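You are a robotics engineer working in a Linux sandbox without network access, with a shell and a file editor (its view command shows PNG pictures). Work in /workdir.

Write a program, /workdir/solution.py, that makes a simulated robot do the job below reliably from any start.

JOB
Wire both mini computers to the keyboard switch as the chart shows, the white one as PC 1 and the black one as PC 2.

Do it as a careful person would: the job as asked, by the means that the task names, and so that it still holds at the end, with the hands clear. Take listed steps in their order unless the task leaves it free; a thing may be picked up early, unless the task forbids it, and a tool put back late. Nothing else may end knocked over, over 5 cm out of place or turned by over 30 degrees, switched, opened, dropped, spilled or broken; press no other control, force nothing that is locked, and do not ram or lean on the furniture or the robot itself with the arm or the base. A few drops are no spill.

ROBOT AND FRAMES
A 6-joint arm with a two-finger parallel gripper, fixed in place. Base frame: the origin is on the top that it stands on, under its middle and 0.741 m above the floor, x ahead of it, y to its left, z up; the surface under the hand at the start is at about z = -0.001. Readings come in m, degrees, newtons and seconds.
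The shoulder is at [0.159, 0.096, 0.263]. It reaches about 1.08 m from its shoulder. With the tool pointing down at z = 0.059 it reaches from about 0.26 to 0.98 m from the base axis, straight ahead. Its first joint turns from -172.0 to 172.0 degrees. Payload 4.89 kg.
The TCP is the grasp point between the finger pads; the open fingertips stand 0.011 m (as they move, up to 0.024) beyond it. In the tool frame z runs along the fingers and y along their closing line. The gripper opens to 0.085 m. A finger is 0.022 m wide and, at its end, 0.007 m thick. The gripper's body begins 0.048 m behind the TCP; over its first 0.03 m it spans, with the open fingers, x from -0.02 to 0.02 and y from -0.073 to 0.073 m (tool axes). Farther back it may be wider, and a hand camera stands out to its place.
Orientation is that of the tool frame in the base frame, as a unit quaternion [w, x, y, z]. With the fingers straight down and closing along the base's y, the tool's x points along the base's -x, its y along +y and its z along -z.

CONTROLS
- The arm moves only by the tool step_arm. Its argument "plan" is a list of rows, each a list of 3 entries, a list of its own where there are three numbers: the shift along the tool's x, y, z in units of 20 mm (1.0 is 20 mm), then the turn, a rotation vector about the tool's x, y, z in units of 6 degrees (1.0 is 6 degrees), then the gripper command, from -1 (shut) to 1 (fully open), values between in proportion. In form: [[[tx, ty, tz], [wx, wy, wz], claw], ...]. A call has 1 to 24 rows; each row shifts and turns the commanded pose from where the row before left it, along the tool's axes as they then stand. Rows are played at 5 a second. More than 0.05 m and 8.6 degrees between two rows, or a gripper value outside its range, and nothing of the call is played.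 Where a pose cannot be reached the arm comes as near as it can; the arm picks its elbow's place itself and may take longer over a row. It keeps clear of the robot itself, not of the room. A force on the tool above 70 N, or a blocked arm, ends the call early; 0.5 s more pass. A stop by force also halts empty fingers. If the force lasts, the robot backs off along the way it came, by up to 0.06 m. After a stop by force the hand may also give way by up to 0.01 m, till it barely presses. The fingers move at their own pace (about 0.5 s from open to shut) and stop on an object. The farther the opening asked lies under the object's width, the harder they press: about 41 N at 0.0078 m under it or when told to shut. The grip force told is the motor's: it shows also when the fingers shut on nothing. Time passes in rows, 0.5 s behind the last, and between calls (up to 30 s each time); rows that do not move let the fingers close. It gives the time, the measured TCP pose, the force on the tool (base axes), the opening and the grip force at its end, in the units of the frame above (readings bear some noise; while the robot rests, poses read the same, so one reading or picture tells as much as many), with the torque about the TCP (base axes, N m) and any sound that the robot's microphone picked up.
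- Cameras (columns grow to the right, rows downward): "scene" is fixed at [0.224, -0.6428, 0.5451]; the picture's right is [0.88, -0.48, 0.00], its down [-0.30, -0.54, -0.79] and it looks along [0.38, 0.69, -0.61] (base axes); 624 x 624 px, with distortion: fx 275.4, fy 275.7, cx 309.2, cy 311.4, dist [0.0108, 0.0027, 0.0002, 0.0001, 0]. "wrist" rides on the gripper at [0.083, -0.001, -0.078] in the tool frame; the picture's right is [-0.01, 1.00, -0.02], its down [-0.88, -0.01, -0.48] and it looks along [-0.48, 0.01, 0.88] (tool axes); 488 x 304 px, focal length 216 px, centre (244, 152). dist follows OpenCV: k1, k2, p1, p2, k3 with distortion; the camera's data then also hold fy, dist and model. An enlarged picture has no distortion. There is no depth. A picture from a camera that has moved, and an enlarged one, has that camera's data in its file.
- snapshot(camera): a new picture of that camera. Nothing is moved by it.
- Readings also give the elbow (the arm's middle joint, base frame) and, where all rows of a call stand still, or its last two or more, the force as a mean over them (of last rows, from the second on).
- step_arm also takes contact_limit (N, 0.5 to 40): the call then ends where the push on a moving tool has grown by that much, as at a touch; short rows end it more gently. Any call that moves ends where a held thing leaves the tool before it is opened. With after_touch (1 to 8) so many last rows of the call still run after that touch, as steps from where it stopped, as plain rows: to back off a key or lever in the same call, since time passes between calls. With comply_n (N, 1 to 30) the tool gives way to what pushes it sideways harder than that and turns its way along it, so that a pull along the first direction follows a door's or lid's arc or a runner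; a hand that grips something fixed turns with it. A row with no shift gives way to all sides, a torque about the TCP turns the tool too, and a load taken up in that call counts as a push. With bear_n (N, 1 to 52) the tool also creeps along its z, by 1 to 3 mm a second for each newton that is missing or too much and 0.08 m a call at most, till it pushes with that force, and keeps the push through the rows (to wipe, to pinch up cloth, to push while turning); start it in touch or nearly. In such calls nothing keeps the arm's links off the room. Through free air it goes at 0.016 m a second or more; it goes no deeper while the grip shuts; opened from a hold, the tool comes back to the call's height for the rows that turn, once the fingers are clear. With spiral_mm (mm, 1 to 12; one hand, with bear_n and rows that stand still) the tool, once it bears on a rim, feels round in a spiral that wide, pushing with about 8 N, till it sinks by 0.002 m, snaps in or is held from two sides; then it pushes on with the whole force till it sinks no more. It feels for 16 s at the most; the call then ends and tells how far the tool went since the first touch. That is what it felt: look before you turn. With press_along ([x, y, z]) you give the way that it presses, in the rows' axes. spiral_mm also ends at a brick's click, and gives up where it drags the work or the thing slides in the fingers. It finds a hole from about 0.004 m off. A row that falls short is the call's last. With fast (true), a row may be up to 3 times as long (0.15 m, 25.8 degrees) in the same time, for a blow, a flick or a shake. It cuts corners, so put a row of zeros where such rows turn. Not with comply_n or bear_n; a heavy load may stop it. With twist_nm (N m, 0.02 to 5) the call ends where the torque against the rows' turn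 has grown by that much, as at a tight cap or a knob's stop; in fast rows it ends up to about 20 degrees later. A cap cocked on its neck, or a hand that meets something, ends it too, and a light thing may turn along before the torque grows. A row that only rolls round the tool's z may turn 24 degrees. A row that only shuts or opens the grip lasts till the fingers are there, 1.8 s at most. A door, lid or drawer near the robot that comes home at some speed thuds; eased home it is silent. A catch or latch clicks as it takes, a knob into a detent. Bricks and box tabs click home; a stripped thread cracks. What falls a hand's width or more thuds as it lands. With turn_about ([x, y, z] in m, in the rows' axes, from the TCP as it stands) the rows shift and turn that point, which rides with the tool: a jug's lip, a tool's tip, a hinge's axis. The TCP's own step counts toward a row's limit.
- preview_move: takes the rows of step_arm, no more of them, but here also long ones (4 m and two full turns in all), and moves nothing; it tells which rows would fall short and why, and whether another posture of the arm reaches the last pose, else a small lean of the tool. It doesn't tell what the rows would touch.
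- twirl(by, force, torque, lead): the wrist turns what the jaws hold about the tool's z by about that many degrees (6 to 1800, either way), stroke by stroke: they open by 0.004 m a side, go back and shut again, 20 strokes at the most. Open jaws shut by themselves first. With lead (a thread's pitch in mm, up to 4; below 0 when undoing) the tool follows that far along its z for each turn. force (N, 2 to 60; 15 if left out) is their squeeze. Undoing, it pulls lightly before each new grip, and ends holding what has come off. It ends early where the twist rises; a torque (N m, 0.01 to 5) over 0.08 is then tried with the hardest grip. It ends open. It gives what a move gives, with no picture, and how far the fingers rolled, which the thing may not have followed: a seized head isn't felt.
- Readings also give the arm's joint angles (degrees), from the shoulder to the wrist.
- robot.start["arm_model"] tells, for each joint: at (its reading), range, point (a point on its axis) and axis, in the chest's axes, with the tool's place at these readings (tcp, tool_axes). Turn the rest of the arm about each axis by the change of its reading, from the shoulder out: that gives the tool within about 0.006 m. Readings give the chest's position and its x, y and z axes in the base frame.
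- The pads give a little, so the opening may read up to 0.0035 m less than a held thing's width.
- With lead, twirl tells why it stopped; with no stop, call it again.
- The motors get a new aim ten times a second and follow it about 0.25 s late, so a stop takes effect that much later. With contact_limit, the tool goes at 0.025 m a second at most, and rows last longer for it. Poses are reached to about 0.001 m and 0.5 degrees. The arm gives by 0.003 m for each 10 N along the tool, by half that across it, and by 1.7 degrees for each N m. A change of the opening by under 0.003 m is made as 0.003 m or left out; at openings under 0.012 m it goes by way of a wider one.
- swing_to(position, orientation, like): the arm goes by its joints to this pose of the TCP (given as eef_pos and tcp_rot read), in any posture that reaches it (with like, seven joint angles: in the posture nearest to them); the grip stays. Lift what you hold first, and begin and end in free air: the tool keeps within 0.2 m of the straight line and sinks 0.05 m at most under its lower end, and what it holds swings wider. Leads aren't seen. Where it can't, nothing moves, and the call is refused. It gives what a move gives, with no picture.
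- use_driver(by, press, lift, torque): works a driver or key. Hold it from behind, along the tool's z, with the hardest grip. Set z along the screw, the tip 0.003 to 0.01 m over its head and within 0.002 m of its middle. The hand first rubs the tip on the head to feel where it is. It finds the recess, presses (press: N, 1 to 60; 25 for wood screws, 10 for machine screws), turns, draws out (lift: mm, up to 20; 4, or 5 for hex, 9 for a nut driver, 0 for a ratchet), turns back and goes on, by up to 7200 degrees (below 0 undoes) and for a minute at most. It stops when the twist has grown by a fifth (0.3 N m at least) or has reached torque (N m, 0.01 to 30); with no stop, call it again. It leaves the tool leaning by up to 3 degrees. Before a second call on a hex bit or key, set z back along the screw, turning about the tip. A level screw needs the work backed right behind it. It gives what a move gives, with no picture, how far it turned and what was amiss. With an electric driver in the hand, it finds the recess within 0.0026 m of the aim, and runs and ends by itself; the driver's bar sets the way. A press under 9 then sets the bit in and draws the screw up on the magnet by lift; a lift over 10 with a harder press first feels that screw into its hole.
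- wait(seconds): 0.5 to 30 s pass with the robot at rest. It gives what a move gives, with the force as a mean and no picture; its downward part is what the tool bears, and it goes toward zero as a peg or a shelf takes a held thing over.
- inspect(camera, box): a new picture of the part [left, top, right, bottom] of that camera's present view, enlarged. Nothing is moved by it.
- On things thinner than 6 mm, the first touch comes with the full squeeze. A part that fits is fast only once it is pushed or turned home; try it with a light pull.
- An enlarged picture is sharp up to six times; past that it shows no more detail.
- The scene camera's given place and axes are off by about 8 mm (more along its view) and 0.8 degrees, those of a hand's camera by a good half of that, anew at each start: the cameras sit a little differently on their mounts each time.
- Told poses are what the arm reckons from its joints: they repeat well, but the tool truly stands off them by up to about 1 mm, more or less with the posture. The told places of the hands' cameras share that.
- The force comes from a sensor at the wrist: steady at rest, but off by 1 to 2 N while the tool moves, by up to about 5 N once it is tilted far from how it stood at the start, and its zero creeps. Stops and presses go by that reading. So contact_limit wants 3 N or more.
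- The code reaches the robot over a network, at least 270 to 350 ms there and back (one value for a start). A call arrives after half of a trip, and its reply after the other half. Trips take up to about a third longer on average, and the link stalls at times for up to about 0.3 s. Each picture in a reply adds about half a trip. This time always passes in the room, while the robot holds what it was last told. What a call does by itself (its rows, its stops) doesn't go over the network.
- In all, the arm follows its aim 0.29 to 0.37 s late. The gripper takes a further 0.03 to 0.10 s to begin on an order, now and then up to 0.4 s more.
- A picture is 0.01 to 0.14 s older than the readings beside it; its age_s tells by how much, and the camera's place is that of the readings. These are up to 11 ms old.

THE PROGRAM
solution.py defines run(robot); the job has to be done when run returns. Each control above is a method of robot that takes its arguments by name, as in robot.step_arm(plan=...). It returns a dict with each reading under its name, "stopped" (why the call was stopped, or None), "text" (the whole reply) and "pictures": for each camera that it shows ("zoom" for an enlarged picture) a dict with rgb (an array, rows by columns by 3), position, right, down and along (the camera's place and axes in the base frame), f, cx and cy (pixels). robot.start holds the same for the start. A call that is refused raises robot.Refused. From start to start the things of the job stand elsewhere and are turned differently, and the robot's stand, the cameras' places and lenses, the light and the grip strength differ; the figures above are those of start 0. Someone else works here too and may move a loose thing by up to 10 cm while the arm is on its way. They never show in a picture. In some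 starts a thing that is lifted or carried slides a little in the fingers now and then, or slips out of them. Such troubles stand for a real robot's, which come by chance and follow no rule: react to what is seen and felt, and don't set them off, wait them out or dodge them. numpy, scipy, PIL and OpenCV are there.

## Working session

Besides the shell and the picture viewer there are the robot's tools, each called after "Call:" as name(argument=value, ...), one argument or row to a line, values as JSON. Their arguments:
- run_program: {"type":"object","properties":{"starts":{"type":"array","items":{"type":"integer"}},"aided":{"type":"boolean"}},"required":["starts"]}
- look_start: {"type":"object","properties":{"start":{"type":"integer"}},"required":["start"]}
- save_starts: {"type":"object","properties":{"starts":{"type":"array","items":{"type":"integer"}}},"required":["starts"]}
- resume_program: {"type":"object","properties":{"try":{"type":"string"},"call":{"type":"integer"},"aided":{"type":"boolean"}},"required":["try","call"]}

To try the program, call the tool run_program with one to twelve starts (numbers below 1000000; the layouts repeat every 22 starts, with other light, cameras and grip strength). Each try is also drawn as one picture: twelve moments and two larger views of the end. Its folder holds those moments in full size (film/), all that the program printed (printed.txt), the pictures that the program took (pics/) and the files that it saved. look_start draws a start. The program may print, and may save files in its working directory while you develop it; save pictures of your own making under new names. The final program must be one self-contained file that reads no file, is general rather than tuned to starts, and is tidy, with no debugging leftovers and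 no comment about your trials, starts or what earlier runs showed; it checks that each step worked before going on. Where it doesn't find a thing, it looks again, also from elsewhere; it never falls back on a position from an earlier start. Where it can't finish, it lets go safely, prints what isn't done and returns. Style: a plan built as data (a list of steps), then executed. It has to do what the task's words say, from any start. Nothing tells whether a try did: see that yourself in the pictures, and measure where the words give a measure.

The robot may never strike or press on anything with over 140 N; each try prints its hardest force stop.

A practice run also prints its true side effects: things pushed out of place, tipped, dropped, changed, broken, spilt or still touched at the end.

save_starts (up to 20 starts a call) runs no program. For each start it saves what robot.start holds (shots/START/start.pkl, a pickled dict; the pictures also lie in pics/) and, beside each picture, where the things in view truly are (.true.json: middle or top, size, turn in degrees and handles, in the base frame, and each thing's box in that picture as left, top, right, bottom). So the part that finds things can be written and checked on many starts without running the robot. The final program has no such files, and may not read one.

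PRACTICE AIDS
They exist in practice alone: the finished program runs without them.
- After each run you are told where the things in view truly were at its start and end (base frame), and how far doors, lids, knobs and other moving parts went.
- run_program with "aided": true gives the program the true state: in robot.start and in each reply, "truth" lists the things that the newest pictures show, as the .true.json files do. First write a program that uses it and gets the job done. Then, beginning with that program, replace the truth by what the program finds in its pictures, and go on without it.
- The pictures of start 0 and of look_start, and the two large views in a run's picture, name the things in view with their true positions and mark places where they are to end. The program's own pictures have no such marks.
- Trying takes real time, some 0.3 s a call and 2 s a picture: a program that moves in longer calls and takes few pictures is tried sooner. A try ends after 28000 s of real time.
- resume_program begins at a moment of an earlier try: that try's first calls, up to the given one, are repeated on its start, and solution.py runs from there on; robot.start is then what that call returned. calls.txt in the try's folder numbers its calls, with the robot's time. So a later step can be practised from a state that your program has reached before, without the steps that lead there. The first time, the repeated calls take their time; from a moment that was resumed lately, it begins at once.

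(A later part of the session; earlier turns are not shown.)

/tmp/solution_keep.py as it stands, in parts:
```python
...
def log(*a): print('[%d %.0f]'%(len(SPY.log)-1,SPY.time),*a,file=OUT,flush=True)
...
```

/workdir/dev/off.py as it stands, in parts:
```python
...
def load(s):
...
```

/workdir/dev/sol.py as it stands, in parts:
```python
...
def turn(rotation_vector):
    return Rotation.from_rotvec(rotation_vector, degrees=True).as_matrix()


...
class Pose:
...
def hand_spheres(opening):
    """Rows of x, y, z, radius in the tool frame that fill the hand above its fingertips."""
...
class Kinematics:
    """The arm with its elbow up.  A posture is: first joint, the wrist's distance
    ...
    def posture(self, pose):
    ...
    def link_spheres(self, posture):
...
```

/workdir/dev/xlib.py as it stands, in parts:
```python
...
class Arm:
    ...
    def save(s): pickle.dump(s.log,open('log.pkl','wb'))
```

Call:
run_program(
  starts=[90,91,92,93,94,95,96,97,98,99,100,101],
)

```text
start 90: the program ran to its end; ended at 770 s after 423 calls; force stops 0; side effects: none; picture: runs/043_start90/film.png
truly, at the start (base frame, m): red video lead middle [0.197, -0.303, 0.002]; red video plug middle [0.216, -0.187, 0.006], turned -23.0 degrees; red video plug middle [0.288, -0.21, 0.006], turned -41.0 degrees; blue usb lead middle [0.405, -0.189, 0.002]; blue usb plug middle [0.45, -0.082, 0.005], turned -51.0 degrees; blue usb plug middle [0.487, -0.102, 0.005], turned -29.0 degrees; red video lead middle [0.633, -0.181, 0.002]; red video plug middle [0.537, -0.127, 0.006], turned 6.0 degrees; red video plug middle [0.62, -0.034, 0.006], turned 24.0 degrees; blue usb lead middle [0.77, -0.173, 0.002]; blue usb plug middle [0.692, -0.08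, 0.005], turned 12.0 degrees; blue usb plug middle [0.827, -0.037, 0.005], turned -18.0 degrees
truly, at the end (base frame, m): red video lead middle [0.329, -0.152, 0.018]; red video plug middle [0.238, -0.041, 0.038], turned 0.0 degrees; red video plug middle [0.422, -0.041, 0.038], turned 0.0 degrees; blue usb lead middle [0.38, -0.151, 0.019]; blue usb plug middle [0.284, -0.04, 0.038], turned 0.0 degrees; blue usb plug middle [0.466, -0.04, 0.038], turned 0.0 degrees; red video lead middle [0.62, -0.151, 0.017]; red video plug middle [0.527, -0.04, 0.038], turned 0.0 degrees; red video plug middle [0.708, -0.04, 0.037], turned 0.0 degrees; blue usb lead middle [0.665, -0.15, 0.019]; blue usb plug middle [0.571, -0.039, 0.038], turned 0.0 degrees; blue usb plug middle [0.754, -0.039, 0.038], turned 0.0 degrees; wiring chart middle [0.531, 0.204, 0.125], turned 2.0 degrees
Done: all eight plugs are home.

start 91: the program ran to its end; ended at 729 s after 392 calls; force stops 0; side effects: none; picture: runs/043_start91/film.png
truly, at the start (base frame, m): red video lead middle [0.277, 0.303, -0.005]; red video plug middle [0.183, 0.2, -0.002], turned 125.0 degrees; red video plug middle [0.15, 0.343, -0.002], turned 90.0 degrees; blue usb lead middle [0.298, 0.452, -0.005]; blue usb plug middle [0.18, 0.397, -0.003], turned 94.0 degrees; blue usb plug middle [0.184, 0.501, -0.003], turned 97.0 degrees; red video lead middle [0.219, 0.686, -0.005]; red video plug middle [0.159, 0.591, -0.002], turned 132.0 degrees; red video plug middle [0.11, 0.617, -0.002], turned 133.0 degrees; blue usb lead middle [0.159, 0.871, -0.005]; blue usb plug middle [0.13, 0.738, -0.003], turned 161.0 degrees; wiring chart middle [-0.155, 0.468, 0.129], turned 93.0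 degrees
truly, at the end (base frame, m): red video lead middle [0.196, 0.329, 0.01]; red video plug middle [0.087, 0.234, 0.029], turned 91.0 degrees; red video plug middle [0.084, 0.418, 0.029], turned 91.0 degrees; blue usb lead middle [0.194, 0.368, 0.011]; blue usb plug middle [0.086, 0.279, 0.029], turned 92.0 degrees; blue usb plug middle [0.082, 0.461, 0.03], turned 91.0 degrees; red video lead middle [0.189, 0.612, 0.01]; red video plug middle [0.081, 0.521, 0.029], turned 91.0 degrees; red video plug middle [0.076, 0.704, 0.03], turned 91.0 degrees; blue usb lead middle [0.188, 0.656, 0.011]; blue usb plug middle [0.079, 0.564, 0.029], turned 92.0 degrees; blue usb plug middle [0.074, 0.748, 0.029], turned 91.0 degrees; wiring chart middle [-0.155, 0.468, 0.129], turned 93.0 degrees
Done: all eight plugs are home.

start 92: the program ran to its end; ended at 892 s after 452 calls; force stops 0; side effects: none; picture: runs/043_start92/film.png
truly, at the start (base frame, m): red video lead middle [0.38, -0.345, 0.002]; red video plug middle [0.299, -0.227, 0.005], turned 40.0 degrees; red video plug middle [0.378, -0.256, 0.005], turned 43.0 degrees; blue usb lead middle [0.439, -0.2, 0.002]; blue usb plug middle [0.368, -0.091, 0.004], turned 27.0 degrees; blue usb plug middle [0.417, -0.09, 0.004], turned 28.0 degrees; red video lead middle [0.556, -0.211, 0.002]; red video plug middle [0.528, -0.116, 0.005], turned -31.0 degrees; red video plug middle [0.56, -0.082, 0.005], turned 10.0 degrees; blue usb lead middle [0.719, -0.138, 0.002]; blue usb plug middle [0.704, -0.031, 0.004], turned -23.0 degrees; blue usb plug middle [0.793, -0.018, 0.004], turned -22.0 degrees
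truly, at the end (base frame, m): red video lead middle [0.333, -0.166, 0.019]; red video plug middle [0.236, -0.065, 0.037], turned 7.0 degrees; red video plug middle [0.419, -0.047, 0.037], turned 5.0 degrees; blue usb lead middle [0.387, -0.161, 0.019]; blue usb plug middle [0.281, -0.059, 0.038], turned 6.0 degrees; blue usb plug middle [0.463, -0.042, 0.037], turned 5.0 degrees; red video lead middle [0.629, -0.139, 0.019]; red video plug middle [0.523, -0.037, 0.037], turned 5.0 degrees; red video plug middle [0.704, -0.02, 0.038], turned 5.0 degrees; blue usb lead middle [0.671, -0.134, 0.018]; blue usb plug middle [0.566, -0.032, 0.037], turned 5.0 degrees; blue usb plug middle [0.749, -0.014, 0.037], turned 5.0 degrees
Done: all eight plugs are home.

start 93: the program ran to its end; ended at 806 s after 437 calls; force stops 0; side effects: none; picture: runs/043_start93/film.png
truly, at the start (base frame, m): red video lead middle [0.344, 0.036, -0.002]; red video plug middle [0.234, 0.079, 0.002], turned 21.0 degrees; red video plug middle [0.279, 0.145, 0.002], turned 56.0 degrees; blue usb lead middle [0.516, 0.25, -0.002]; blue usb plug middle [0.377, 0.218, 0.001], turned 102.0 degrees; blue usb plug middle [0.431, 0.276, 0.001], turned 130.0 degrees; red video lead middle [0.594, 0.343, -0.002]; red video plug middle [0.472, 0.366, 0.002], turned 62.0 degrees; red video plug middle [0.505, 0.43, 0.002], turned 62.0 degrees; blue usb lead middle [0.66, 0.33, -0.001]; blue usb plug middle [0.531, 0.373, 0.001], turned 60.0 degrees; blue usb plug middle [0.638, 0.464, 0.001], turned 21.0 degrees; wiring chart middle [0.189, 0.445, 0.13], turned 39.0 degrees
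truly, at the end (base frame, m): red video lead middle [0.344, 0.123, 0.016]; red video plug middle [0.199, 0.138, 0.035], turned 43.0 degrees; red video plug middle [0.331, 0.264, 0.036], turned 44.0 degrees; blue usb lead middle [0.373, 0.15, 0.016]; blue usb plug middle [0.234, 0.171, 0.035], turned 44.0 degrees; blue usb plug middle [0.363, 0.296, 0.035], turned 44.0 degrees; red video lead middle [0.549, 0.319, 0.015]; red video plug middle [0.409, 0.339, 0.035], turned 44.0 degrees; red video plug middle [0.539, 0.464, 0.035], turned 44.0 degrees; blue usb lead middle [0.585, 0.354, 0.016]; blue usb plug middle [0.441, 0.371, 0.035], turned 44.0 degrees; blue usb plug middle [0.572, 0.497, 0.035], turned 44.0 degrees
Done: all eight plugs are home.

start 94: the program ran to its end; ended at 852 s after 442 calls; force stops 0; side effects: none; picture: runs/043_start94/film.png
truly, at the start (base frame, m): red video lead middle [0.386, 0.095, -0.007]; red video plug middle [0.26, 0.112, -0.003], turned 87.0 degrees; red video plug middle [0.324, 0.211, -0.003], turned 43.0 degrees; blue usb lead middle [0.514, 0.126, -0.007]; blue usb plug middle [0.399, 0.173, -0.004], turned 51.0 degrees; blue usb plug middle [0.444, 0.229, -0.004], turned 51.0 degrees; red video lead middle [0.498, 0.197, -0.004]; red video plug middle [0.517, 0.318, -0.003], turned -27.0 degrees; red video plug middle [0.542, 0.302, -0.003], turned -13.0 degrees; blue usb lead middle [0.723, 0.478, -0.007]; blue usb plug middle [0.59, 0.452, -0.004], turned 84.0 degrees; blue usb plug middle [0.627, 0.496, -0.004], turned 119.0 degrees; wiring chart middle [0.221, 0.483, 0.133], turned 39.0 degrees
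truly, at the end (base frame, m): red video lead middle [0.344, 0.119, 0.007]; red video plug middle [0.21, 0.152, 0.03], turned 40.0 degrees; red video plug middle [0.35, 0.267, 0.029], turned 40.0 degrees; blue usb lead middle [0.387, 0.153, 0.01]; blue usb plug middle [0.245, 0.183, 0.03], turned 40.0 degrees; blue usb plug middle [0.384, 0.297, 0.029], turned 38.0 degrees; red video lead middle [0.573, 0.307, 0.009]; red video plug middle [0.433, 0.336, 0.03], turned 40.0 degrees; red video plug middle [0.572, 0.451, 0.03], turned 40.0 degrees; blue usb lead middle [0.608, 0.337, 0.01]; blue usb plug middle [0.467, 0.366, 0.029], turned 40.0 degrees; blue usb plug middle [0.607, 0.482, 0.03], turned 39.0 degrees
Done: all eight plugs are home.

start 95: the program ran to its end; ended at 727 s after 414 calls; force stops 0; side effects: none; picture: runs/043_start95/film.png
truly, at the start (base frame, m): red video lead middle [0.32, 0.326, -0.002]; red video plug middle [0.268, 0.221, 0.002], turned 166.0 degrees; red video plug middle [0.19, 0.296, 0.002], turned 111.0 degrees; blue usb lead middle [0.219, 0.391, -0.002]; blue usb plug middle [0.082, 0.369, 0.001], turned 88.0 degrees; blue usb plug middle [0.13, 0.476, 0.001], turned 65.0 degrees; red video lead middle [0.227, 0.638, -0.002]; red video plug middle [0.16, 0.578, 0.002], turned 91.0 degrees; red video plug middle [0.087, 0.6, 0.002], turned 119.0 degrees; blue usb lead middle [0.283, 0.791, -0.002]; blue usb plug middle [0.188, 0.702, 0.001], turned 110.0 degrees; blue usb plug middle [0.166, 0.78, 0.001], turned 115.0 degrees; wiring chart middle [-0.144, 0.562, 0.123], turned 90.0 degrees
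truly, at the end (base frame, m): red video lead middle [0.212, 0.311, 0.015]; red video plug middle [0.105, 0.224, 0.035], turned 93.0 degrees; blue usb lead middle [0.21, 0.368, 0.015]; blue usb plug middle [0.102, 0.27, 0.035], turned 92.0 degrees; blue usb plug middle [0.096, 0.451, 0.034], turned 92.0 degrees; red video lead middle [0.203, 0.606, 0.014]; red video plug middle [0.095, 0.513, 0.035], turned 92.0 degrees; red video plug middle [0.088, 0.693, 0.035], turned 92.0 degrees; blue usb lead middle [0.199, 0.657, 0.015]; blue usb plug middle [0.092, 0.557, 0.035], turned 92.0 degrees; blue usb plug middle [0.085, 0.74, 0.034], turned 92.0 degrees; wiring chart middle [-0.144, 0.562, 0.123], turned 90.0 degrees
Done: all eight plugs are home.

start 96: the program ran to its end; ended at 790 s after 418 calls; force stops 0; side effects: none; picture: runs/043_start96/film.png
truly, at the start (base frame, m): red video lead middle [0.409, 0.106, -0.003]; red video plug middle [0.277, 0.121, 0.0], turned 69.0 degrees; red video plug middle [0.336, 0.191, 0.0], turned 101.0 degrees; blue usb lead middle [0.375, 0.423, -0.003]; blue usb plug middle [0.328, 0.323, -0.001], turned 153.0 degrees; blue usb plug middle [0.263, 0.352, -0.001], turned 131.0 degrees; red video lead middle [0.384, 0.533, -0.003]; red video plug middle [0.28, 0.476, 0.0], turned 102.0 degrees; red video plug middle [0.256, 0.536, 0.0], turned 102.0 degrees; blue usb lead middle [0.471, 0.67, -0.003]; blue usb plug middle [0.354, 0.624, -0.001], turned 81.0 degrees; blue usb plug middle [0.354, 0.683, -0.001], turned 107.0 degrees
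truly, at the end (base frame, m): red video lead middle [0.32, 0.242, 0.013]; red video plug middle [0.2, 0.177, 0.034], turned 83.0 degrees; red video plug middle [0.223, 0.357, 0.033], turned 83.0 degrees; blue usb lead middle [0.326, 0.296, 0.013]; blue usb plug middle [0.205, 0.224, 0.034], turned 83.0 degrees; blue usb plug middle [0.227, 0.403, 0.034], turned 83.0 degrees; red video lead middle [0.359, 0.54, 0.014]; red video plug middle [0.236, 0.465, 0.034], turned 83.0 degrees; red video plug middle [0.258, 0.643, 0.034], turned 82.0 degrees; blue usb lead middle [0.364, 0.594, 0.013]; blue usb plug middle [0.242, 0.51, 0.034], turned 83.0 degrees; blue usb plug middle [0.263, 0.691, 0.033], turned 83.0 degrees; wiring chart middle [-0.006, 0.534, 0.126], turned 88.0 degrees
Done: all eight plugs are home.

start 97: the program ran to its end; ended at 743 s after 419 calls; force stops 0; side effects: none; picture: runs/043_start97/film.png
truly, at the start (base frame, m): red video lead middle [0.223, 0.328, -0.006]; red video plug middle [0.156, 0.222, -0.002], turned 118.0 degrees; red video plug middle [0.101, 0.294, -0.002], turned 132.0 degrees; blue usb lead middle [0.322, 0.396, -0.006]; blue usb plug middle [0.175, 0.418, -0.003], turned 91.0 degrees; blue usb plug middle [0.258, 0.435, -0.003], turned 99.0 degrees; red video lead middle [0.256, 0.645, -0.006]; red video plug middle [0.164, 0.573, -0.002], turned 97.0 degrees; red video plug middle [0.12, 0.664, -0.002], turned 108.0 degrees; blue usb lead middle [0.193, 0.855, -0.006]; blue usb plug middle [0.105, 0.765, -0.003], turned 125.0 degrees; blue usb plug middle [0.085, 0.815, -0.003], turned 122.0 degrees
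truly, at the end (base frame, m): red video lead middle [0.204, 0.361, 0.011]; red video plug middle [0.095, 0.266, 0.03], turned 92.0 degrees; red video plug middle [0.09, 0.449, 0.03], turned 92.0 degrees; blue usb lead middle [0.201, 0.407, 0.01]; blue usb plug middle [0.093, 0.311, 0.029], turned 92.0 degrees; blue usb plug middle [0.088, 0.493, 0.03], turned 92.0 degrees; red video lead middle [0.195, 0.643, 0.01]; red video plug middle [0.087, 0.554, 0.03], turned 92.0 degrees; red video plug middle [0.08, 0.735, 0.03], turned 92.0 degrees; blue usb lead middle [0.192, 0.695, 0.011]; blue usb plug middle [0.084, 0.598, 0.03], turned 92.0 degrees; blue usb plug middle [0.078, 0.781, 0.03], turned 92.0 degrees; wiring chart middle [-0.144, 0.474, 0.125], turned 84.0 degrees
Done: all eight plugs are home.

start 98: the program ran to its end; ended at 779 s after 417 calls; force stops 0; side effects: none; picture: runs/043_start98/film.png
truly, at the start (base frame, m): red video lead middle [0.265, -0.28, -0.003]; red video plug middle [0.207, -0.138, 0.0], turned 12.0 degrees; red video plug middle [0.383, -0.208, 0.0], turned -37.0 degrees; blue usb lead middle [0.506, -0.202, -0.003]; blue usb plug middle [0.422, -0.11, -0.001], turned 25.0 degrees; blue usb plug middle [0.488, -0.079, -0.001], turned 25.0 degrees; red video lead middle [0.585, -0.213, -0.001]; red video plug middle [0.546, -0.106, 0.001], turned -28.0 degrees; red video plug middle [0.632, -0.086, 0.0], turned 2.0 degrees; blue usb lead middle [0.73, -0.18, -0.003]; blue usb plug middle [0.728, -0.099, -0.001], turned -41.0 degrees; blue usb plug middle [0.783, -0.047, -0.001], turned -31.0 degrees; wiring chart middle [0.571, 0.206, 0.122], turned 8.0 degrees
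truly, at the end (base frame, m): red video lead middle [0.352, -0.17, 0.013]; red video plug middle [0.257, -0.063, 0.033], turned 3.0 degrees; red video plug middle [0.44, -0.054, 0.034], turned 3.0 degrees; blue usb lead middle [0.403, -0.166, 0.014]; blue usb plug middle [0.305, -0.06, 0.033], turned 4.0 degrees; blue usb plug middle [0.484, -0.049, 0.033], turned 3.0 degrees; red video lead middle [0.645, -0.154, 0.013]; red video plug middle [0.547, -0.048, 0.033], turned 3.0 degrees; red video plug middle [0.727, -0.036, 0.034], turned 3.0 degrees; blue usb lead middle [0.696, -0.148, 0.014]; blue usb plug middle [0.592, -0.043, 0.033], turned 4.0 degrees; blue usb plug middle [0.773, -0.032, 0.033], turned 3.0 degrees; wiring chart middle [0.571, 0.206, 0.122], turned 8.0 degrees
Done: all eight plugs are home.

start 99: the program ran to its end; ended at 860 s after 440 calls; force stops 0; side effects: none; picture: runs/043_start99/film.png
truly, at the start (base frame, m): red video lead middle [0.36, 0.063, 0.002]; red video plug middle [0.263, 0.152, 0.005], turned 43.0 degrees; red video plug middle [0.324, 0.168, 0.005], turned 40.0 degrees; blue usb lead middle [0.453, 0.128, 0.001]; blue usb plug middle [0.351, 0.173, 0.004], turned 48.0 degrees; blue usb plug middle [0.378, 0.24, 0.004], turned 41.0 degrees; red video lead middle [0.55, 0.239, 0.002]; red video plug middle [0.432, 0.268, 0.005], turned 65.0 degrees; red video plug middle [0.457, 0.318, 0.005], turned 57.0 degrees; blue usb lead middle [0.724, 0.232, 0.001]; blue usb plug middle [0.651, 0.309, 0.004], turned -2.0 degrees; blue usb plug middle [0.724, 0.361, 0.004], turned -19.0 degrees; wiring chart middle [0.264, 0.52, 0.14], turned 43.0 degrees
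truly, at the end (base frame, m): red video lead middle [0.339, 0.115, 0.017]; red video plug middle [0.2, 0.143, 0.038], turned 41.0 degrees; red video plug middle [0.339, 0.262, 0.038], turned 41.0 degrees; blue usb lead middle [0.378, 0.15, 0.019]; blue usb plug middle [0.235, 0.174, 0.038], turned 41.0 degrees; blue usb plug middle [0.372, 0.292, 0.038], turned 41.0 degrees; red video lead middle [0.56, 0.306, 0.018]; red video plug middle [0.419, 0.332, 0.038], turned 41.0 degrees; red video plug middle [0.556, 0.45, 0.038], turned 41.0 degrees; blue usb lead middle [0.603, 0.347, 0.017]; blue usb plug middle [0.452, 0.362, 0.038], turned 41.0 degrees; blue usb plug middle [0.59, 0.481, 0.038], turned 41.0 degrees; wiring chart middle [0.264, 0.52, 0.14], turned 43.0 degrees
Done: all eight plugs are home.

start 100: the program ran to its end; ended at 787 s after 417 calls; force stops 0; side effects: none; picture: runs/043_start100/film.png
truly, at the start (base frame, m): red video lead middle [0.362, 0.227, 0.0]; red video plug middle [0.208, 0.202, 0.003], turned 96.0 degrees; red video plug middle [0.296, 0.314, 0.003], turned 87.0 degrees; blue usb lead middle [0.321, 0.403, 0.0]; blue usb plug middle [0.222, 0.35, 0.002], turned 90.0 degrees; blue usb plug middle [0.19, 0.41, 0.002], turned 105.0 degrees; red video lead middle [0.393, 0.508, 0.001]; red video plug middle [0.313, 0.405, 0.004], turned 130.0 degrees; red video plug middle [0.258, 0.517, 0.003], turned 112.0 degrees; blue usb lead middle [0.371, 0.766, 0.0]; blue usb plug middle [0.284, 0.702, 0.002], turned 104.0 degrees; blue usb plug middle [0.255, 0.712, 0.002], turned 127.0 degrees; wiring chart middle [-0.067, 0.434, 0.128], turned 83.0 degrees
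truly, at the end (base frame, m): red video lead middle [0.285, 0.291, 0.017]; red video plug middle [0.169, 0.214, 0.037], turned 87.0 degrees; red video plug middle [0.179, 0.395, 0.037], turned 87.0 degrees; blue usb lead middle [0.288, 0.347, 0.018]; blue usb plug middle [0.17, 0.262, 0.037], turned 87.0 degrees; blue usb plug middle [0.18, 0.441, 0.037], turned 87.0 degrees; red video lead middle [0.301, 0.585, 0.017]; red video plug middle [0.184, 0.504, 0.037], turned 87.0 degrees; red video plug middle [0.194, 0.683, 0.037], turned 87.0 degrees; blue usb lead middle [0.303, 0.636, 0.017]; blue usb plug middle [0.186, 0.55, 0.037], turned 87.0 degrees; blue usb plug middle [0.195, 0.731, 0.037], turned 87.0 degrees
Done: all eight plugs are home.

start 101: the program ran to its end; ended at 805 s after 452 calls; force stops 0; side effects: none; picture: runs/043_start101/film.png
truly, at the start (base frame, m): red video lead middle [0.343, 0.201, -0.001]; red video plug middle [0.207, 0.181, 0.002], turned 95.0 degrees; red video plug middle [0.245, 0.246, 0.002], turned 94.0 degrees; blue usb lead middle [0.355, 0.276, 0.001]; blue usb plug middle [0.221, 0.289, 0.002], turned 78.0 degrees; blue usb plug middle [0.285, 0.379, 0.002], turned 47.0 degrees; red video lead middle [0.373, 0.433, -0.001]; red video plug middle [0.269, 0.43, 0.002], turned 106.0 degrees; red video plug middle [0.247, 0.453, 0.002], turned 85.0 degrees; blue usb lead middle [0.31, 0.541, -0.001]; blue usb plug middle [0.213, 0.602, 0.002], turned 6.0 degrees; blue usb plug middle [0.271, 0.666, 0.002], turned 44.0 degrees
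truly, at the end (base frame, m): red video lead middle [0.286, 0.266, 0.017]; red video plug middle [0.168, 0.185, 0.036], turned 86.0 degrees; red video plug middle [0.18, 0.366, 0.036], turned 86.0 degrees; blue usb lead middle [0.288, 0.318, 0.016]; blue usb plug middle [0.17, 0.232, 0.036], turned 87.0 degrees; blue usb plug middle [0.182, 0.412, 0.036], turned 86.0 degrees; red video lead middle [0.305, 0.557, 0.016]; red video plug middle [0.187, 0.475, 0.036], turned 86.0 degrees; red video plug middle [0.199, 0.654, 0.036], turned 86.0 degrees; blue usb lead middle [0.307, 0.61, 0.016]; blue usb plug middle [0.189, 0.52, 0.036], turned 86.0 degrees; blue usb plug middle [0.202, 0.701, 0.036], turned 86.0 degrees; wiring chart middle [-0.068, 0.46, 0.135], turned 86.0 degrees
the USB socket of PC 2: the plug slid in the fingers
Done: all eight plugs are home.
```

View /workdir/runs/043_start95/film.png

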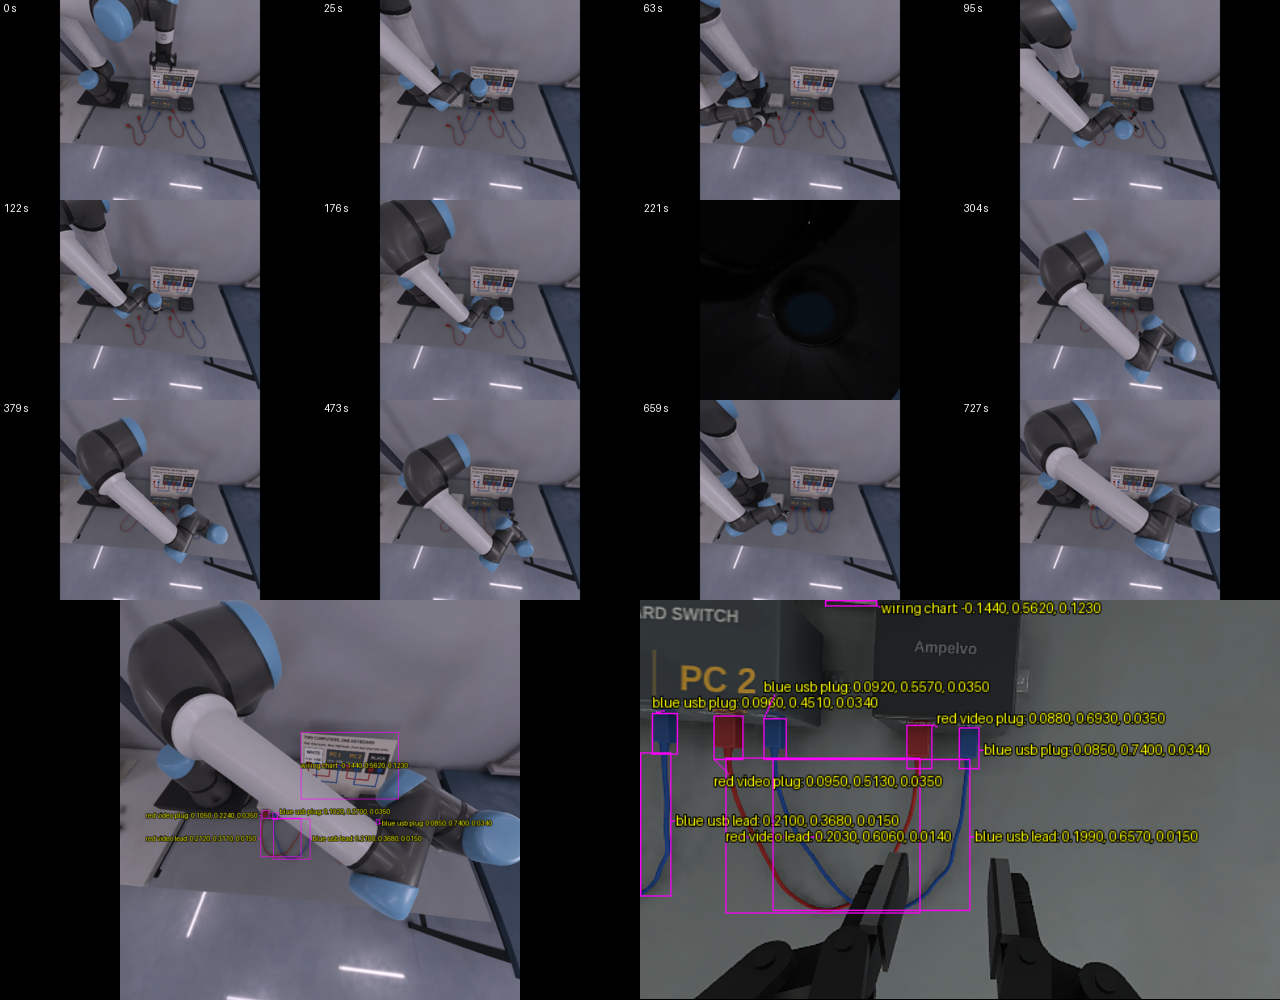

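```bash
cd /workdir/runs; ls 043_start95 043_start95/film; ls 043_start95/pics | tail -20; cat 043_start*/printed.txt; grep -il -E "thud|crack" 043_start*/calls.txt; tail -3 043_start95/calls.txt | cut -c1-300; md5sum ../solution.py
```

```text
043_start95:
calls.txt
film
film.png
pics
printed.txt
solution.py

043_start95/film:
00_0s.png
01_25s.png
02_63s.png
03_95s.png
04_122s.png
05_176s.png
06_221s.png
07_304s.png
08_379s.png
09_473s.png
10_659s.png
11_727s.png
418_zoom.json
418_zoom.png
435_zoom.json
435_zoom.png
438_zoom.json
438_zoom.png
441_zoom.json
441_zoom.png
444_zoom.json
444_zoom.png
447_zoom.json
447_zoom.png
450_zoom.json
450_zoom.png
453_zoom.json
453_zoom.png
456_zoom.json
456_zoom.png
459_zoom.json
459_zoom.png
Done: all eight plugs are home.
the USB socket of PC 2: the plug slid in the fingers
Done: all eight plugs are home.
Done: all eight plugs are home.
Done: all eight plugs are home.
Done: all eight plugs are home.
Done: all eight plugs are home.
Done: all eight plugs are home.
Done: all eight plugs are home.
Done: all eight plugs are home.
Done: all eight plugs are home.
Done: all eight plugs are home.
Done: all eight plugs are home.
412 723.7 s step_arm
413 725.4 s step_arm
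414 727.1 s step_arm
57916ac76ff2fd34cb95f63720caab52  ../solution.py
```

```bash
cd /workdir/runs; python3 - <<'E'
import glob,json,numpy as np
from PIL import Image,ImageDraw
rows=[]
for s in range(90,102):
    fs=sorted(glob.glob(f'043_start{s}/pics/*_zoom.png'))[-8:]
    ims=[Image.open(f).convert('RGB').resize((176,110)) for f in fs]
    r=Image.fromarray(np.hstack(ims)); ImageDraw.Draw(r).text((2,2),str(s),fill=(255,255,0)); rows.append(np.array(r))
Image.fromarray(np.vstack(rows)).save('/tmp/ends.png')
for s in range(90,102):
    j=glob.glob(f'043_start{s}/pics/000_scene.json')
    p=json.load(open(j[0]))['position'] if j else None
    dark=[f.split('/')[-1] for f in sorted(glob.glob(f'043_start{s}/film/*.png')) if np.array(Image.open(f).convert('L')).mean()<35]
    print(s,p,dark)
E
ls 043_start95/pics | head -5
```

```text
90 [0.2241, -0.6444, 0.5445] []
91 [0.3943, -0.4917, 0.5415] []
92 [0.0581, -0.6467, 0.5465] []
93 [0.0523, -0.6404, 0.7053] []
94 [0.0522, -0.4913, 0.5378] []
95 [0.3948, 0.4994, 0.6994] ['06_221s.png']
96 [0.4011, -0.6422, 0.7004] []
97 [0.2204, 0.6475, 0.6943] []
98 [0.2251, -0.4945, 0.5398] []
99 [0.2217, -0.6432, 0.7038] []
100 [0.4029, -0.6414, 0.705] []
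101 [0.3996, -0.6402, 0.5457] []
000_scene.json
000_scene.png
000_wrist.json
000_wrist.png
004_zoom.json
```

View /tmp/ends.png

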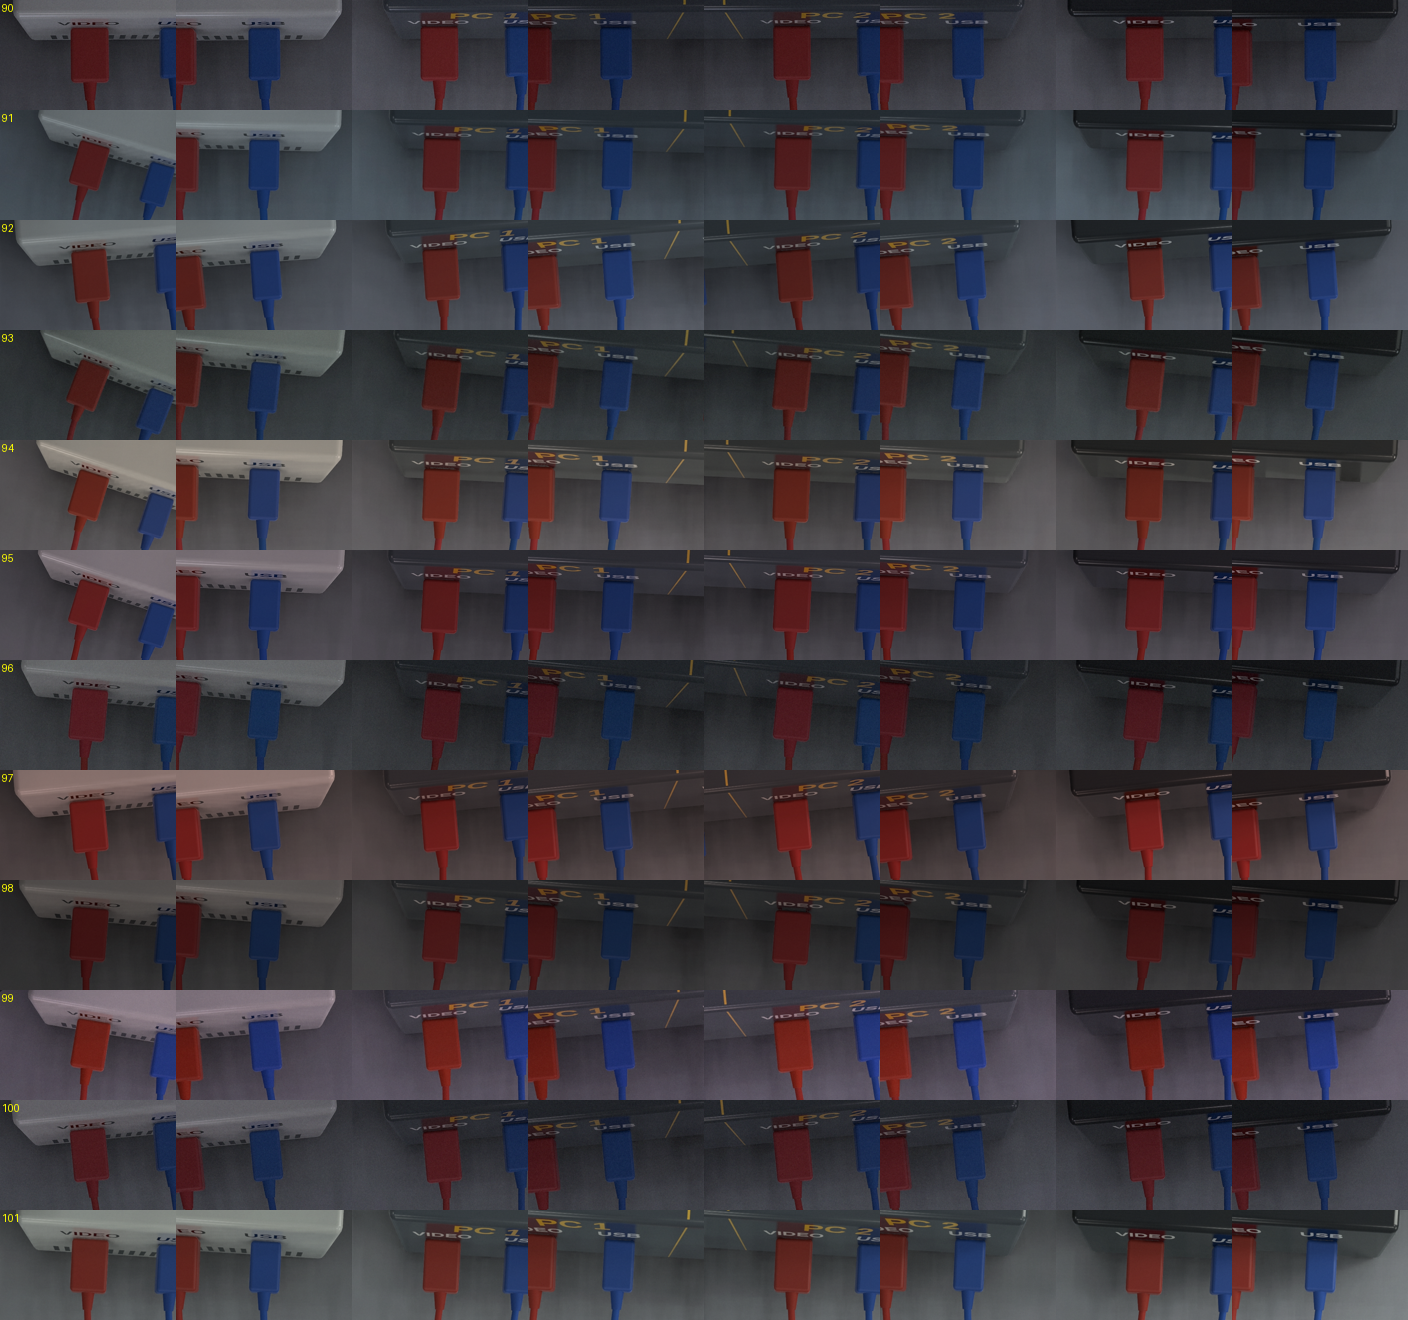

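```bash
cd /workdir; cat dev/shim.py; ls runs/041_start75; python3 - <<'E'
import glob,json,re,collections
d=collections.defaultdict(dict)
for j in glob.glob('runs/*/pics/000_scene.json')+glob.glob('shots/*/pics/*scene.json'):
    m=re.search(r'start(\d+)/',j) or re.search(r'shots/(\d+)/',j)
    if not m: continue
    s=int(m.group(1)); d[s%22][s]=[round(x,2) for x in json.load(open(j))['position']]
for k in sorted(d): print(k,dict(sorted(d[k].items())))
E
```

```text
# ---- development only
import pickle, time, traceback
class Spy:
    def __init__(s, robot):
        s._r=robot; s.start=robot.start; s.Refused=robot.Refused; s.log=[('start',{},robot.start)]; s.truth=robot.start.get('truth'); s.time=0
    def __getattr__(s, name):
        f=getattr(s._r,name)
        def call(**kw):
            if s.time>LIMIT: raise SystemError('dev time limit')
            o=f(**kw); s.log.append((name,kw,o)); s.time=o.get('time',s.time)
            if o.get('truth'): s.truth=o['truth']
            if o.get('stopped') and 'contact_limit' not in kw: log('stopped:',o['stopped'][:90],o.get('force'))
            if o.get('heard') and o['heard']!='snap': log('heard:',o['heard'])
            return o
        return call
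LIMIT=2000
np.set_printoptions(suppress=True,linewidth=200)
def log(*a): print('[%d %.0f]'%(len(SPY.log)-1,SPY.time),*a,file=OUT,flush=True)
def dev_truth(pose):
    ts=[t for t in SPY.log[-1][2].get('truth') or [] if 'plug' in t['name']]
    if not ts: return ''
    t=min(ts,key=lambda t:np.linalg.norm(t['centre']-pose.place))
    return 'T%s y%.0f t%s'%(np.round(pose.into(t['centre'])*1000,1),wrap(t.get('yaw',0)+90-pose.heading),t.get('tilt'))
def dev_bench(b,c):
    log('bench',np.round(b.frame.place,4),round(b.frame.heading,2),round(b.scale,4),np.round(c.mount_error*[1e3,1e3,1e3,1,1,1],2))
    pickle.dump((b.frame.place,b.frame.axes,b.scale,b.middles,[(s.device,s.colour,s.pose.place,s.pose.axes) for s in b.sockets],c.mount_error),open('bench.pkl','wb'))
def dev_survey(w,plugs):
    m=w.overview; im=np.ascontiguousarray(np.dstack([m.solid['blue']+m.faint['blue'],m.solid['blue'],m.solid['red']+m.faint['red']])*127).astype(np.uint8)
    for p in plugs:
        if p.cord is not None and len(plugs)==4: cv2.polylines(im,[np.int32(m.frame.into(p.cord)[:,:2]/m.pitch)],False,(0,255,0))
    cv2.imwrite('map%03d.png'%(len(SPY.log)-1),im[::-1])
    log('survey',' '.join(('S' if p.socket else '%.2f'%p.score)+'E'*int(p.on_edge)+('(%.0f/%.0f)'%p.costs if len(plugs)==4 else '') for p in plugs))
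def dev_close(w,plug,seen,tilted,share,m):
    cv2.imwrite("close%03d.png"%(len(SPY.log)-1),np.uint8(np.dstack([m.taken,m.high,m.hanging])*255)[::-1])
    if m.covers(plug): log("covered")
    log('close',np.round(w.bench.frame.into(plug.pose.place)[:2],3),round(wrap(plug.pose.heading-w.bench.inward)),'%.2f %.2f'%(seen.score,share),'dz %.1f'%((tilted.place-plug.pose.place)[2]*1000),np.round(turn_between(plug.pose.axes,tilted.axes),1),dev_truth(plug.pose))
def dev_hand(h,view,plug,pose,share):
    log('hand %.2f %.2f'%(plug.pose.into(pose.place)[0]*1000,share),dev_truth(plug.pose))
def dev_end(w):
    log('END',len(w.layout.home))
_run=run
def run(robot):
    global SPY,OUT
    OUT=open('out.txt','w')
    SPY=Spy(robot); t=time.time(); c=time.process_time()
    try: _run(SPY)
    except SystemError: print('dev limit')
    except Exception: traceback.print_exc(file=__import__('sys').stdout)
    pickle.dump(SPY.log,open('log.pkl','wb')); print('real %.0f cpu %.0f'%(time.time()-t,time.process_time()-c))
bench.pkl
calls.txt
close071.png
close109.png
close147.png
close185.png
close224.png
close263.png
close289.png
close327.png
close365.png
film
film.png
log.pkl
map065.png
map103.png
map141.png
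map179.png
map218.png
map257.png
map283.png
map321.png
map359.png
out.txt
pics
printed.txt
solution.py
0 {0: [0.22, -0.64, 0.55], 22: [0.22, -0.64, 0.54], 44: [0.05, -0.64, 0.7], 66: [0.22, -0.64, 0.7], 88: [0.06, -0.64, 0.71]}
1 {1: [0.22, -0.49, 0.55]}
2 {2: [0.4, -0.64, 0.54], 24: [0.05, -0.64, 0.7], 46: [0.4, -0.49, 0.54], 68: [0.22, -0.5, 0.54], 90: [0.22, -0.64, 0.54]}
3 {3: [0.39, 0.5, 0.54], 25: [0.4, -0.64, 0.7], 47: [0.39, 0.65, 0.54], 69: [0.4, 0.65, 0.69], 91: [0.39, -0.49, 0.54]}
4 {4: [0.4, -0.64, 0.7], 26: [0.06, -0.5, 0.54], 48: [0.23, -0.5, 0.55], 70: [0.23, -0.5, 0.54], 92: [0.06, -0.65, 0.55]}
5 {5: [0.4, -0.49, 0.7], 27: [0.22, -0.64, 0.7], 49: [0.05, -0.49, 0.54], 71: [0.05, -0.49, 0.54], 93: [0.05, -0.64, 0.71]}
6 {6: [0.4, -0.64, 0.54], 28: [0.4, -0.49, 0.7], 50: [0.05, -0.64, 0.54], 72: [0.05, -0.49, 0.7], 94: [0.05, -0.49, 0.54]}
7 {7: [0.4, 0.5, 0.7], 29: [0.4, 0.65, 0.54], 51: [0.39, 0.65, 0.7], 73: [0.4, 0.5, 0.7], 95: [0.39, 0.5, 0.7]}
8 {8: [0.22, -0.49, 0.7], 30: [0.4, -0.49, 0.54], 74: [0.4, -0.64, 0.54], 96: [0.4, -0.64, 0.7]}
9 {9: [0.22, 0.5, 0.69], 31: [0.4, -0.64, 0.7], 53: [0.4, -0.49, 0.7], 75: [0.4, -0.64, 0.7], 97: [0.22, 0.65, 0.69]}
10 {10: [0.22, -0.64, 0.54], 76: [0.22, -0.49, 0.7], 98: [0.23, -0.49, 0.54]}
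11 {11: [0.06, -0.49, 0.55], 77: [0.23, -0.64, 0.71], 99: [0.22, -0.64, 0.7]}
12 {12: [0.4, -0.64, 0.55], 78: [0.4, 0.5, 0.7], 100: [0.4, -0.64, 0.7]}
13 {13: [0.22, -0.49, 0.55], 79: [0.22, 0.65, 0.7], 101: [0.4, -0.64, 0.55]}
14 {14: [0.22, 0.65, 0.7], 80: [0.22, 0.65, 0.7]}
15 {15: [0.39, -0.48, 0.69], 81: [0.05, -0.64, 0.7]}
16 {16: [0.22, 0.5, 0.7], 82: [0.4, 0.5, 0.7]}
17 {17: [0.22, 0.5, 0.7], 83: [0.22, 0.5, 0.7]}
18 {18: [0.4, -0.64, 0.7], 84: [0.4, -0.49, 0.71]}
19 {19: [0.4, -0.64, 0.54], 85: [0.05, -0.64, 0.7]}
20 {20: [0.4, -0.64, 0.7], 86: [0.22, 0.5, 0.69]}
21 {21: [0.4, -0.64, 0.54], 43: [0.06, -0.64, 0.54], 65: [0.22, -0.64, 0.7], 87: [0.4, -0.49, 0.54], 109: [0.22, -0.5, 0.54]}
```

```bash
cd /workdir/dev; cat > camroom.py <<'E'
import glob,pickle,sys,json,numpy as np
from sol import *
for d in sorted(sum((glob.glob('../runs/'+p+'_start*') for p in sys.argv[1:]),[])):
    cam=np.array(json.load(open(d+'/pics/000_scene.json'))['position'])
    try: L=pickle.load(open(d+'/log.pkl','rb'))
    except Exception as e: continue
    K=Kinematics(L[0][2]); out=[]
    prev=None
    for i,(n,kw,o) in enumerate(L):
        if 'tcp_rot' not in o: continue
        w,x,y,z=o['tcp_rot']; P=Pose(np.array(o['eef_pos']),Rotation.from_quat([x,y,z,w]).as_matrix())
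        ps=[P]
        if n=='step_arm' and prev is not None:
            q=prev
            for s,r,_ in kw['plan']:
                q=q@Pose(np.array(s)*.02,turn(np.array(r)*6)); ps.append(q)
        prev=P
        rr=[]
        for q in ps:
            h=hand_spheres(0.085); h[:,:3]=q.out(h[:,:3]); S=np.vstack([K.link_spheres(K.posture(q)),h])
            r=np.linalg.norm(S[:,:3]-cam,axis=1)-S[:,3]; rr.append((r.min(),r.argmin(),q.place[2]))
        out.append((i,*min(rr),rr[0][0]))
    out=np.array(out); low=out[out[:,3]<0.12]
    print(d[8:],cam.round(2),'min %.3f'%out[:,1].min(),'n<.04:',(out[:,1]<.04).sum(),'spheres',sorted(set(out[out[:,1]<.04,2].astype(int).tolist())),'tool z',sorted(set(out[out[:,1]<.04,3].round(1).tolist())),'low min %.3f'%low[:,1].min(),'start %.3f'%out[0,1],flush=True)
E
timeout 550 python3 camroom.py 041 034 030
```

```text
030_start10 [ 0.22 -0.64  0.54] min 0.240 n<.04: 0 spheres [] tool z [] low min 0.273 start 0.613
030_start11 [ 0.06 -0.49  0.55] min 0.203 n<.04: 0 spheres [] tool z [] low min 0.343 start 0.327
030_start12 [ 0.4  -0.64  0.55] min 0.606 n<.04: 0 spheres [] tool z [] low min 0.606 start 0.661
030_start13 [ 0.22 -0.49  0.55] min 0.312 n<.04: 0 spheres [] tool z [] low min 0.418 start 0.430
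030_start14 [0.22 0.65 0.7 ] min 0.095 n<.04: 0 spheres [] tool z [] low min 0.267 start 0.277
030_start15 [ 0.39 -0.48  0.69] min 0.426 n<.04: 0 spheres [] tool z [] low min 0.426 start 0.539
030_start16 [0.22 0.5  0.7 ] min 0.030 n<.04: 8 spheres [11] tool z [0.4] low min 0.174 start 0.288
030_start17 [0.22 0.5  0.7 ] min 0.077 n<.04: 0 spheres [] tool z [] low min 0.179 start 0.154
030_start18 [ 0.4  -0.64  0.7 ] min 0.635 n<.04: 0 spheres [] tool z [] low min 0.635 start 0.645
030_start19 [ 0.4  -0.64  0.54] min 0.450 n<.04: 0 spheres [] tool z [] low min 0.450 start 0.672
030_start20 [ 0.4  -0.64  0.7 ] min 0.636 n<.04: 0 spheres [] tool z [] low min 0.651 start 0.713
030_start21 [ 0.4  -0.64  0.54] min 0.189 n<.04: 0 spheres [] tool z [] low min 0.253 start 0.226
034_start109 [ 0.22 -0.5   0.54] min 0.044 n<.04: 0 spheres [] tool z [] low min 0.122 start 0.177
034_start65 [ 0.22 -0.64  0.7 ] min 0.248 n<.04: 0 spheres [] tool z [] low min 0.328 start 0.368
034_start66 [ 0.22 -0.64  0.7 ] min 0.219 n<.04: 0 spheres [] tool z [] low min 0.326 start 0.587
034_start68 [ 0.22 -0.5   0.54] min 0.076 n<.04: 0 spheres [] tool z [] low min 0.144 start 0.138
034_start69 [0.4  0.65 0.69] min 0.065 n<.04: 0 spheres [] tool z [] low min 0.269 start 0.310
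034_start70 [ 0.23 -0.5   0.54] min 0.087 n<.04: 0 spheres [] tool z [] low min 0.145 start 0.428
034_start71 [ 0.05 -0.49  0.54] min 0.295 n<.04: 0 spheres [] tool z [] low min 0.295 start 0.478
034_start72 [ 0.05 -0.49  0.7 ] min 0.241 n<.04: 0 spheres [] tool z [] low min 0.351 start 0.359
034_start73 [0.4 0.5 0.7] min -0.019 n<.04: 36 spheres [12] tool z [0.4, 0.5] low min 0.218 start 0.381
034_start74 [ 0.4  -0.64  0.54] min 0.575 n<.04: 0 spheres [] tool z [] low min 0.575 start 0.798
034_start87 [ 0.4  -0.49  0.54] min 0.049 n<.04: 0 spheres [] tool z [] low min 0.141 start 0.346
034_start88 [ 0.06 -0.64  0.71] min 0.296 n<.04: 0 spheres [] tool z [] low min 0.325 start 0.566
041_start75 [ 0.4  -0.64  0.7 ] min 0.642 n<.04: 0 spheres [] tool z [] low min 0.651 start 0.730
041_start76 [ 0.22 -0.49  0.7 ] min 0.149 n<.04: 0 spheres [] tool z [] low min 0.214 start 0.423
041_start77 [ 0.23 -0.64  0.71] min 0.352 n<.04: 0 spheres [] tool z [] low min 0.447 start 0.500
041_start78 [0.4 0.5 0.7] min -0.001 n<.04: 44 spheres [12] tool z [0.4, 0.5] low min 0.224 start 0.204
041_start79 [0.22 0.65 0.7 ] min 0.161 n<.04: 0 spheres [] tool z [] low min 0.291 start 0.455
041_start80 [0.22 0.65 0.7 ] min 0.084 n<.04: 0 spheres [] tool z [] low min 0.267 start 0.308
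041_start81 [ 0.05 -0.64  0.7 ] min 0.562 n<.04: 0 spheres [] tool z [] low min 0.575 start 0.631
041_start82 [0.4 0.5 0.7] min -0.019 n<.04: 32 spheres [12] tool z [0.4] low min 0.228 start 0.245
041_start83 [0.22 0.5  0.7 ] min 0.084 n<.04: 0 spheres [] tool z [] low min 0.179 start 0.138
041_start84 [ 0.4  -0.49  0.71] min 0.502 n<.04: 0 spheres [] tool z [] low min 0.502 start 0.595
041_start85 [ 0.05 -0.64  0.7 ] min 0.524 n<.04: 0 spheres [] tool z [] low min 0.524 start 0.578
041_start86 [0.22 0.5  0.69] min 0.018 n<.04: 41 spheres [11] tool z [0.4] low min 0.170 start 0.233
```

```bash
cd /workdir/dev; cat > camroom2.py <<'E'
import glob,pickle,sys,json,numpy as np
from sol import *
cams=np.array([(.39,.5,.54),(.39,.65,.54),(.22,.5,.54),(.22,.65,.54),(.22,.5,.7),(.39,-.49,.54),(.22,-.49,.54),(.05,-.49,.54)])
print(cams.tolist())
for d in sorted(sum((glob.glob('../runs/'+p+'_start*') for p in sys.argv[1:]),[])):
    try: L=pickle.load(open(d+'/log.pkl','rb'))
    except Exception as e: continue
    K=Kinematics(L[0][2]); out=[]
    for i,(n,kw,o) in enumerate(L):
        if 'tcp_rot' not in o: continue
        w,x,y,z=o['tcp_rot']; q=Pose(np.array(o['eef_pos']),Rotation.from_quat([x,y,z,w]).as_matrix())
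        h=hand_spheres(0.085); h[:,:3]=q.out(h[:,:3]); S=np.vstack([K.link_spheres(K.posture(q)),h])
        out.append([q.place[2],*(np.linalg.norm(S[:,None,:3]-cams,axis=2)-S[:,3:]).min(0)])
    out=np.array(out)
    s=int(d.split('start')[1])
    print('%3d L%2d'%(s,s%22),' | '.join(' '.join('%3d'%v for v in np.round(100*out[(out[:,0]>=a)&(out[:,0]<b),1:].min(0))) for a,b in((0,.1),(.1,.25),(.25,1))),flush=True)
E
timeout 550 python3 camroom2.py 041 034
```

```text
[[0.39, 0.5, 0.54], [0.39, 0.65, 0.54], [0.22, 0.5, 0.54], [0.22, 0.65, 0.54], [0.22, 0.5, 0.7], [0.39, -0.49, 0.54], [0.22, -0.49, 0.54], [0.05, -0.49, 0.54]]
109 L21  41  55  37  52  38  10  12  15 |  35  48  30  44  28  13   8  12 |  39  52  33  47  30   8   4  11
 65 L21  41  55  37  52  36  14  12  15 |  35  48  30  44  28  18  15  17 |  42  56  37  52  37   9  13  19
 66 L 0  42  57  39  54  41  14  11  12 |  36  48  30  44  28  15  18  21 |  32  46  33  47  31  11  16  26
 68 L 2  41  55  37  52  37  16  14  15 |  32  45  26  40  24  19  10  16 |  41  55  36  51  34   7   8  14
 69 L 3  10  12   5  11  19  49  45  45 |   6   6  -1   4  14  53  45  41 |   2  11   0  10   3  51  42  38
 70 L 4  39  54  37  52  38  15  15  15 |  36  48  29  43  27  19  15  17 |  37  51  33  47  31  18  22  32
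 71 L 5  19  29  16  31  20  29  28  30 |  12  23  21  34  21  33  31  34 |  19  33  27  39  28  40  42  45
 72 L 6  17  32  17  32  22  29  28  34 |  15  27  20  35  21  36  33  38 |  29  43  32  44  29  16  17  26
 73 L 7   7  14   6  13  19  50  47  46 |   5   5  -1   3  14  52  45  40 |   1  11   0  11   4  56  49  46
 74 L 8   9  14   9  17  18  42  42  44 |   2   4   5   5  16  46  44  43 |   4  17   1  13   3  54  47  45
 87 L21  41  55  38  53  38  14  12  16 |  35  48  30  44  28  18  17  17 |  41  53  34  48  32  14  18  27
 88 L 0  42  57  39  54  41  13  10  11 |  38  51  34  48  31  14  13  18 |  39  52  33  48  31  10  16  26
 75 L 9   9  14   6  12  19  51  47  46 |   7   5  -1   4  14  53  45  41 |   4   8   0   8   2  54  47  45
 76 L10  39  54  37  52  38  15  15  15 |  37  50  31  45  29  20  21  23 |  35  50  33  48  31  16  22  33
 77 L11  20  31  17  32  21  29  29  35 |  14  26  21  36  21  33  32  37 |  23  38  30  43  31  22  23  32
 78 L12   8  14   7  15  18  48  46  45 |   1   5   2   3  15  50  46  43 |   0  10   9  17  12  41  43  44
 79 L13   8  15   9  16  18  46  45  44 |   1   6   3   3  15  48  45  42 |   1  14  10  20  13  33  36  42
 80 L14  10  16   6  13  19  51  46  44 |   7   6   0   3  14  53  45  41 |   4  10   1   8   1  55  49  46
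 81 L15  10  14   9  16  18  42  41  45 |   2   4   4   4  16  49  46  43 |   1  13  13  21  14  50  47  44
 82 L16  11  17   6  14  18  49  45  44 |   4   4  -1   3  14  52  46  42 |   0   9   2  12   3  54  47  45
 83 L17   9  14   6  14  19  47  43  44 |   1   5   0   3  14  50  46  43 |  -1   9   5  15  10  51  46  44
 84 L18   8  12   5  12  18  47  44  44 |   5   4  -1   3  13  51  43  40 |   1   9   1  11   3  55  48  47
 85 L19  17  27  15  30  20  31  32  39 |  11  21  18  32  20  39  37  41 |  22  35  27  40  27  39  42  44
 86 L20  12  16   6  14  19  52  47  47 |   7   5  -1   4  14  53  45  41 |   2   9   1  10   3  44  45  42
```

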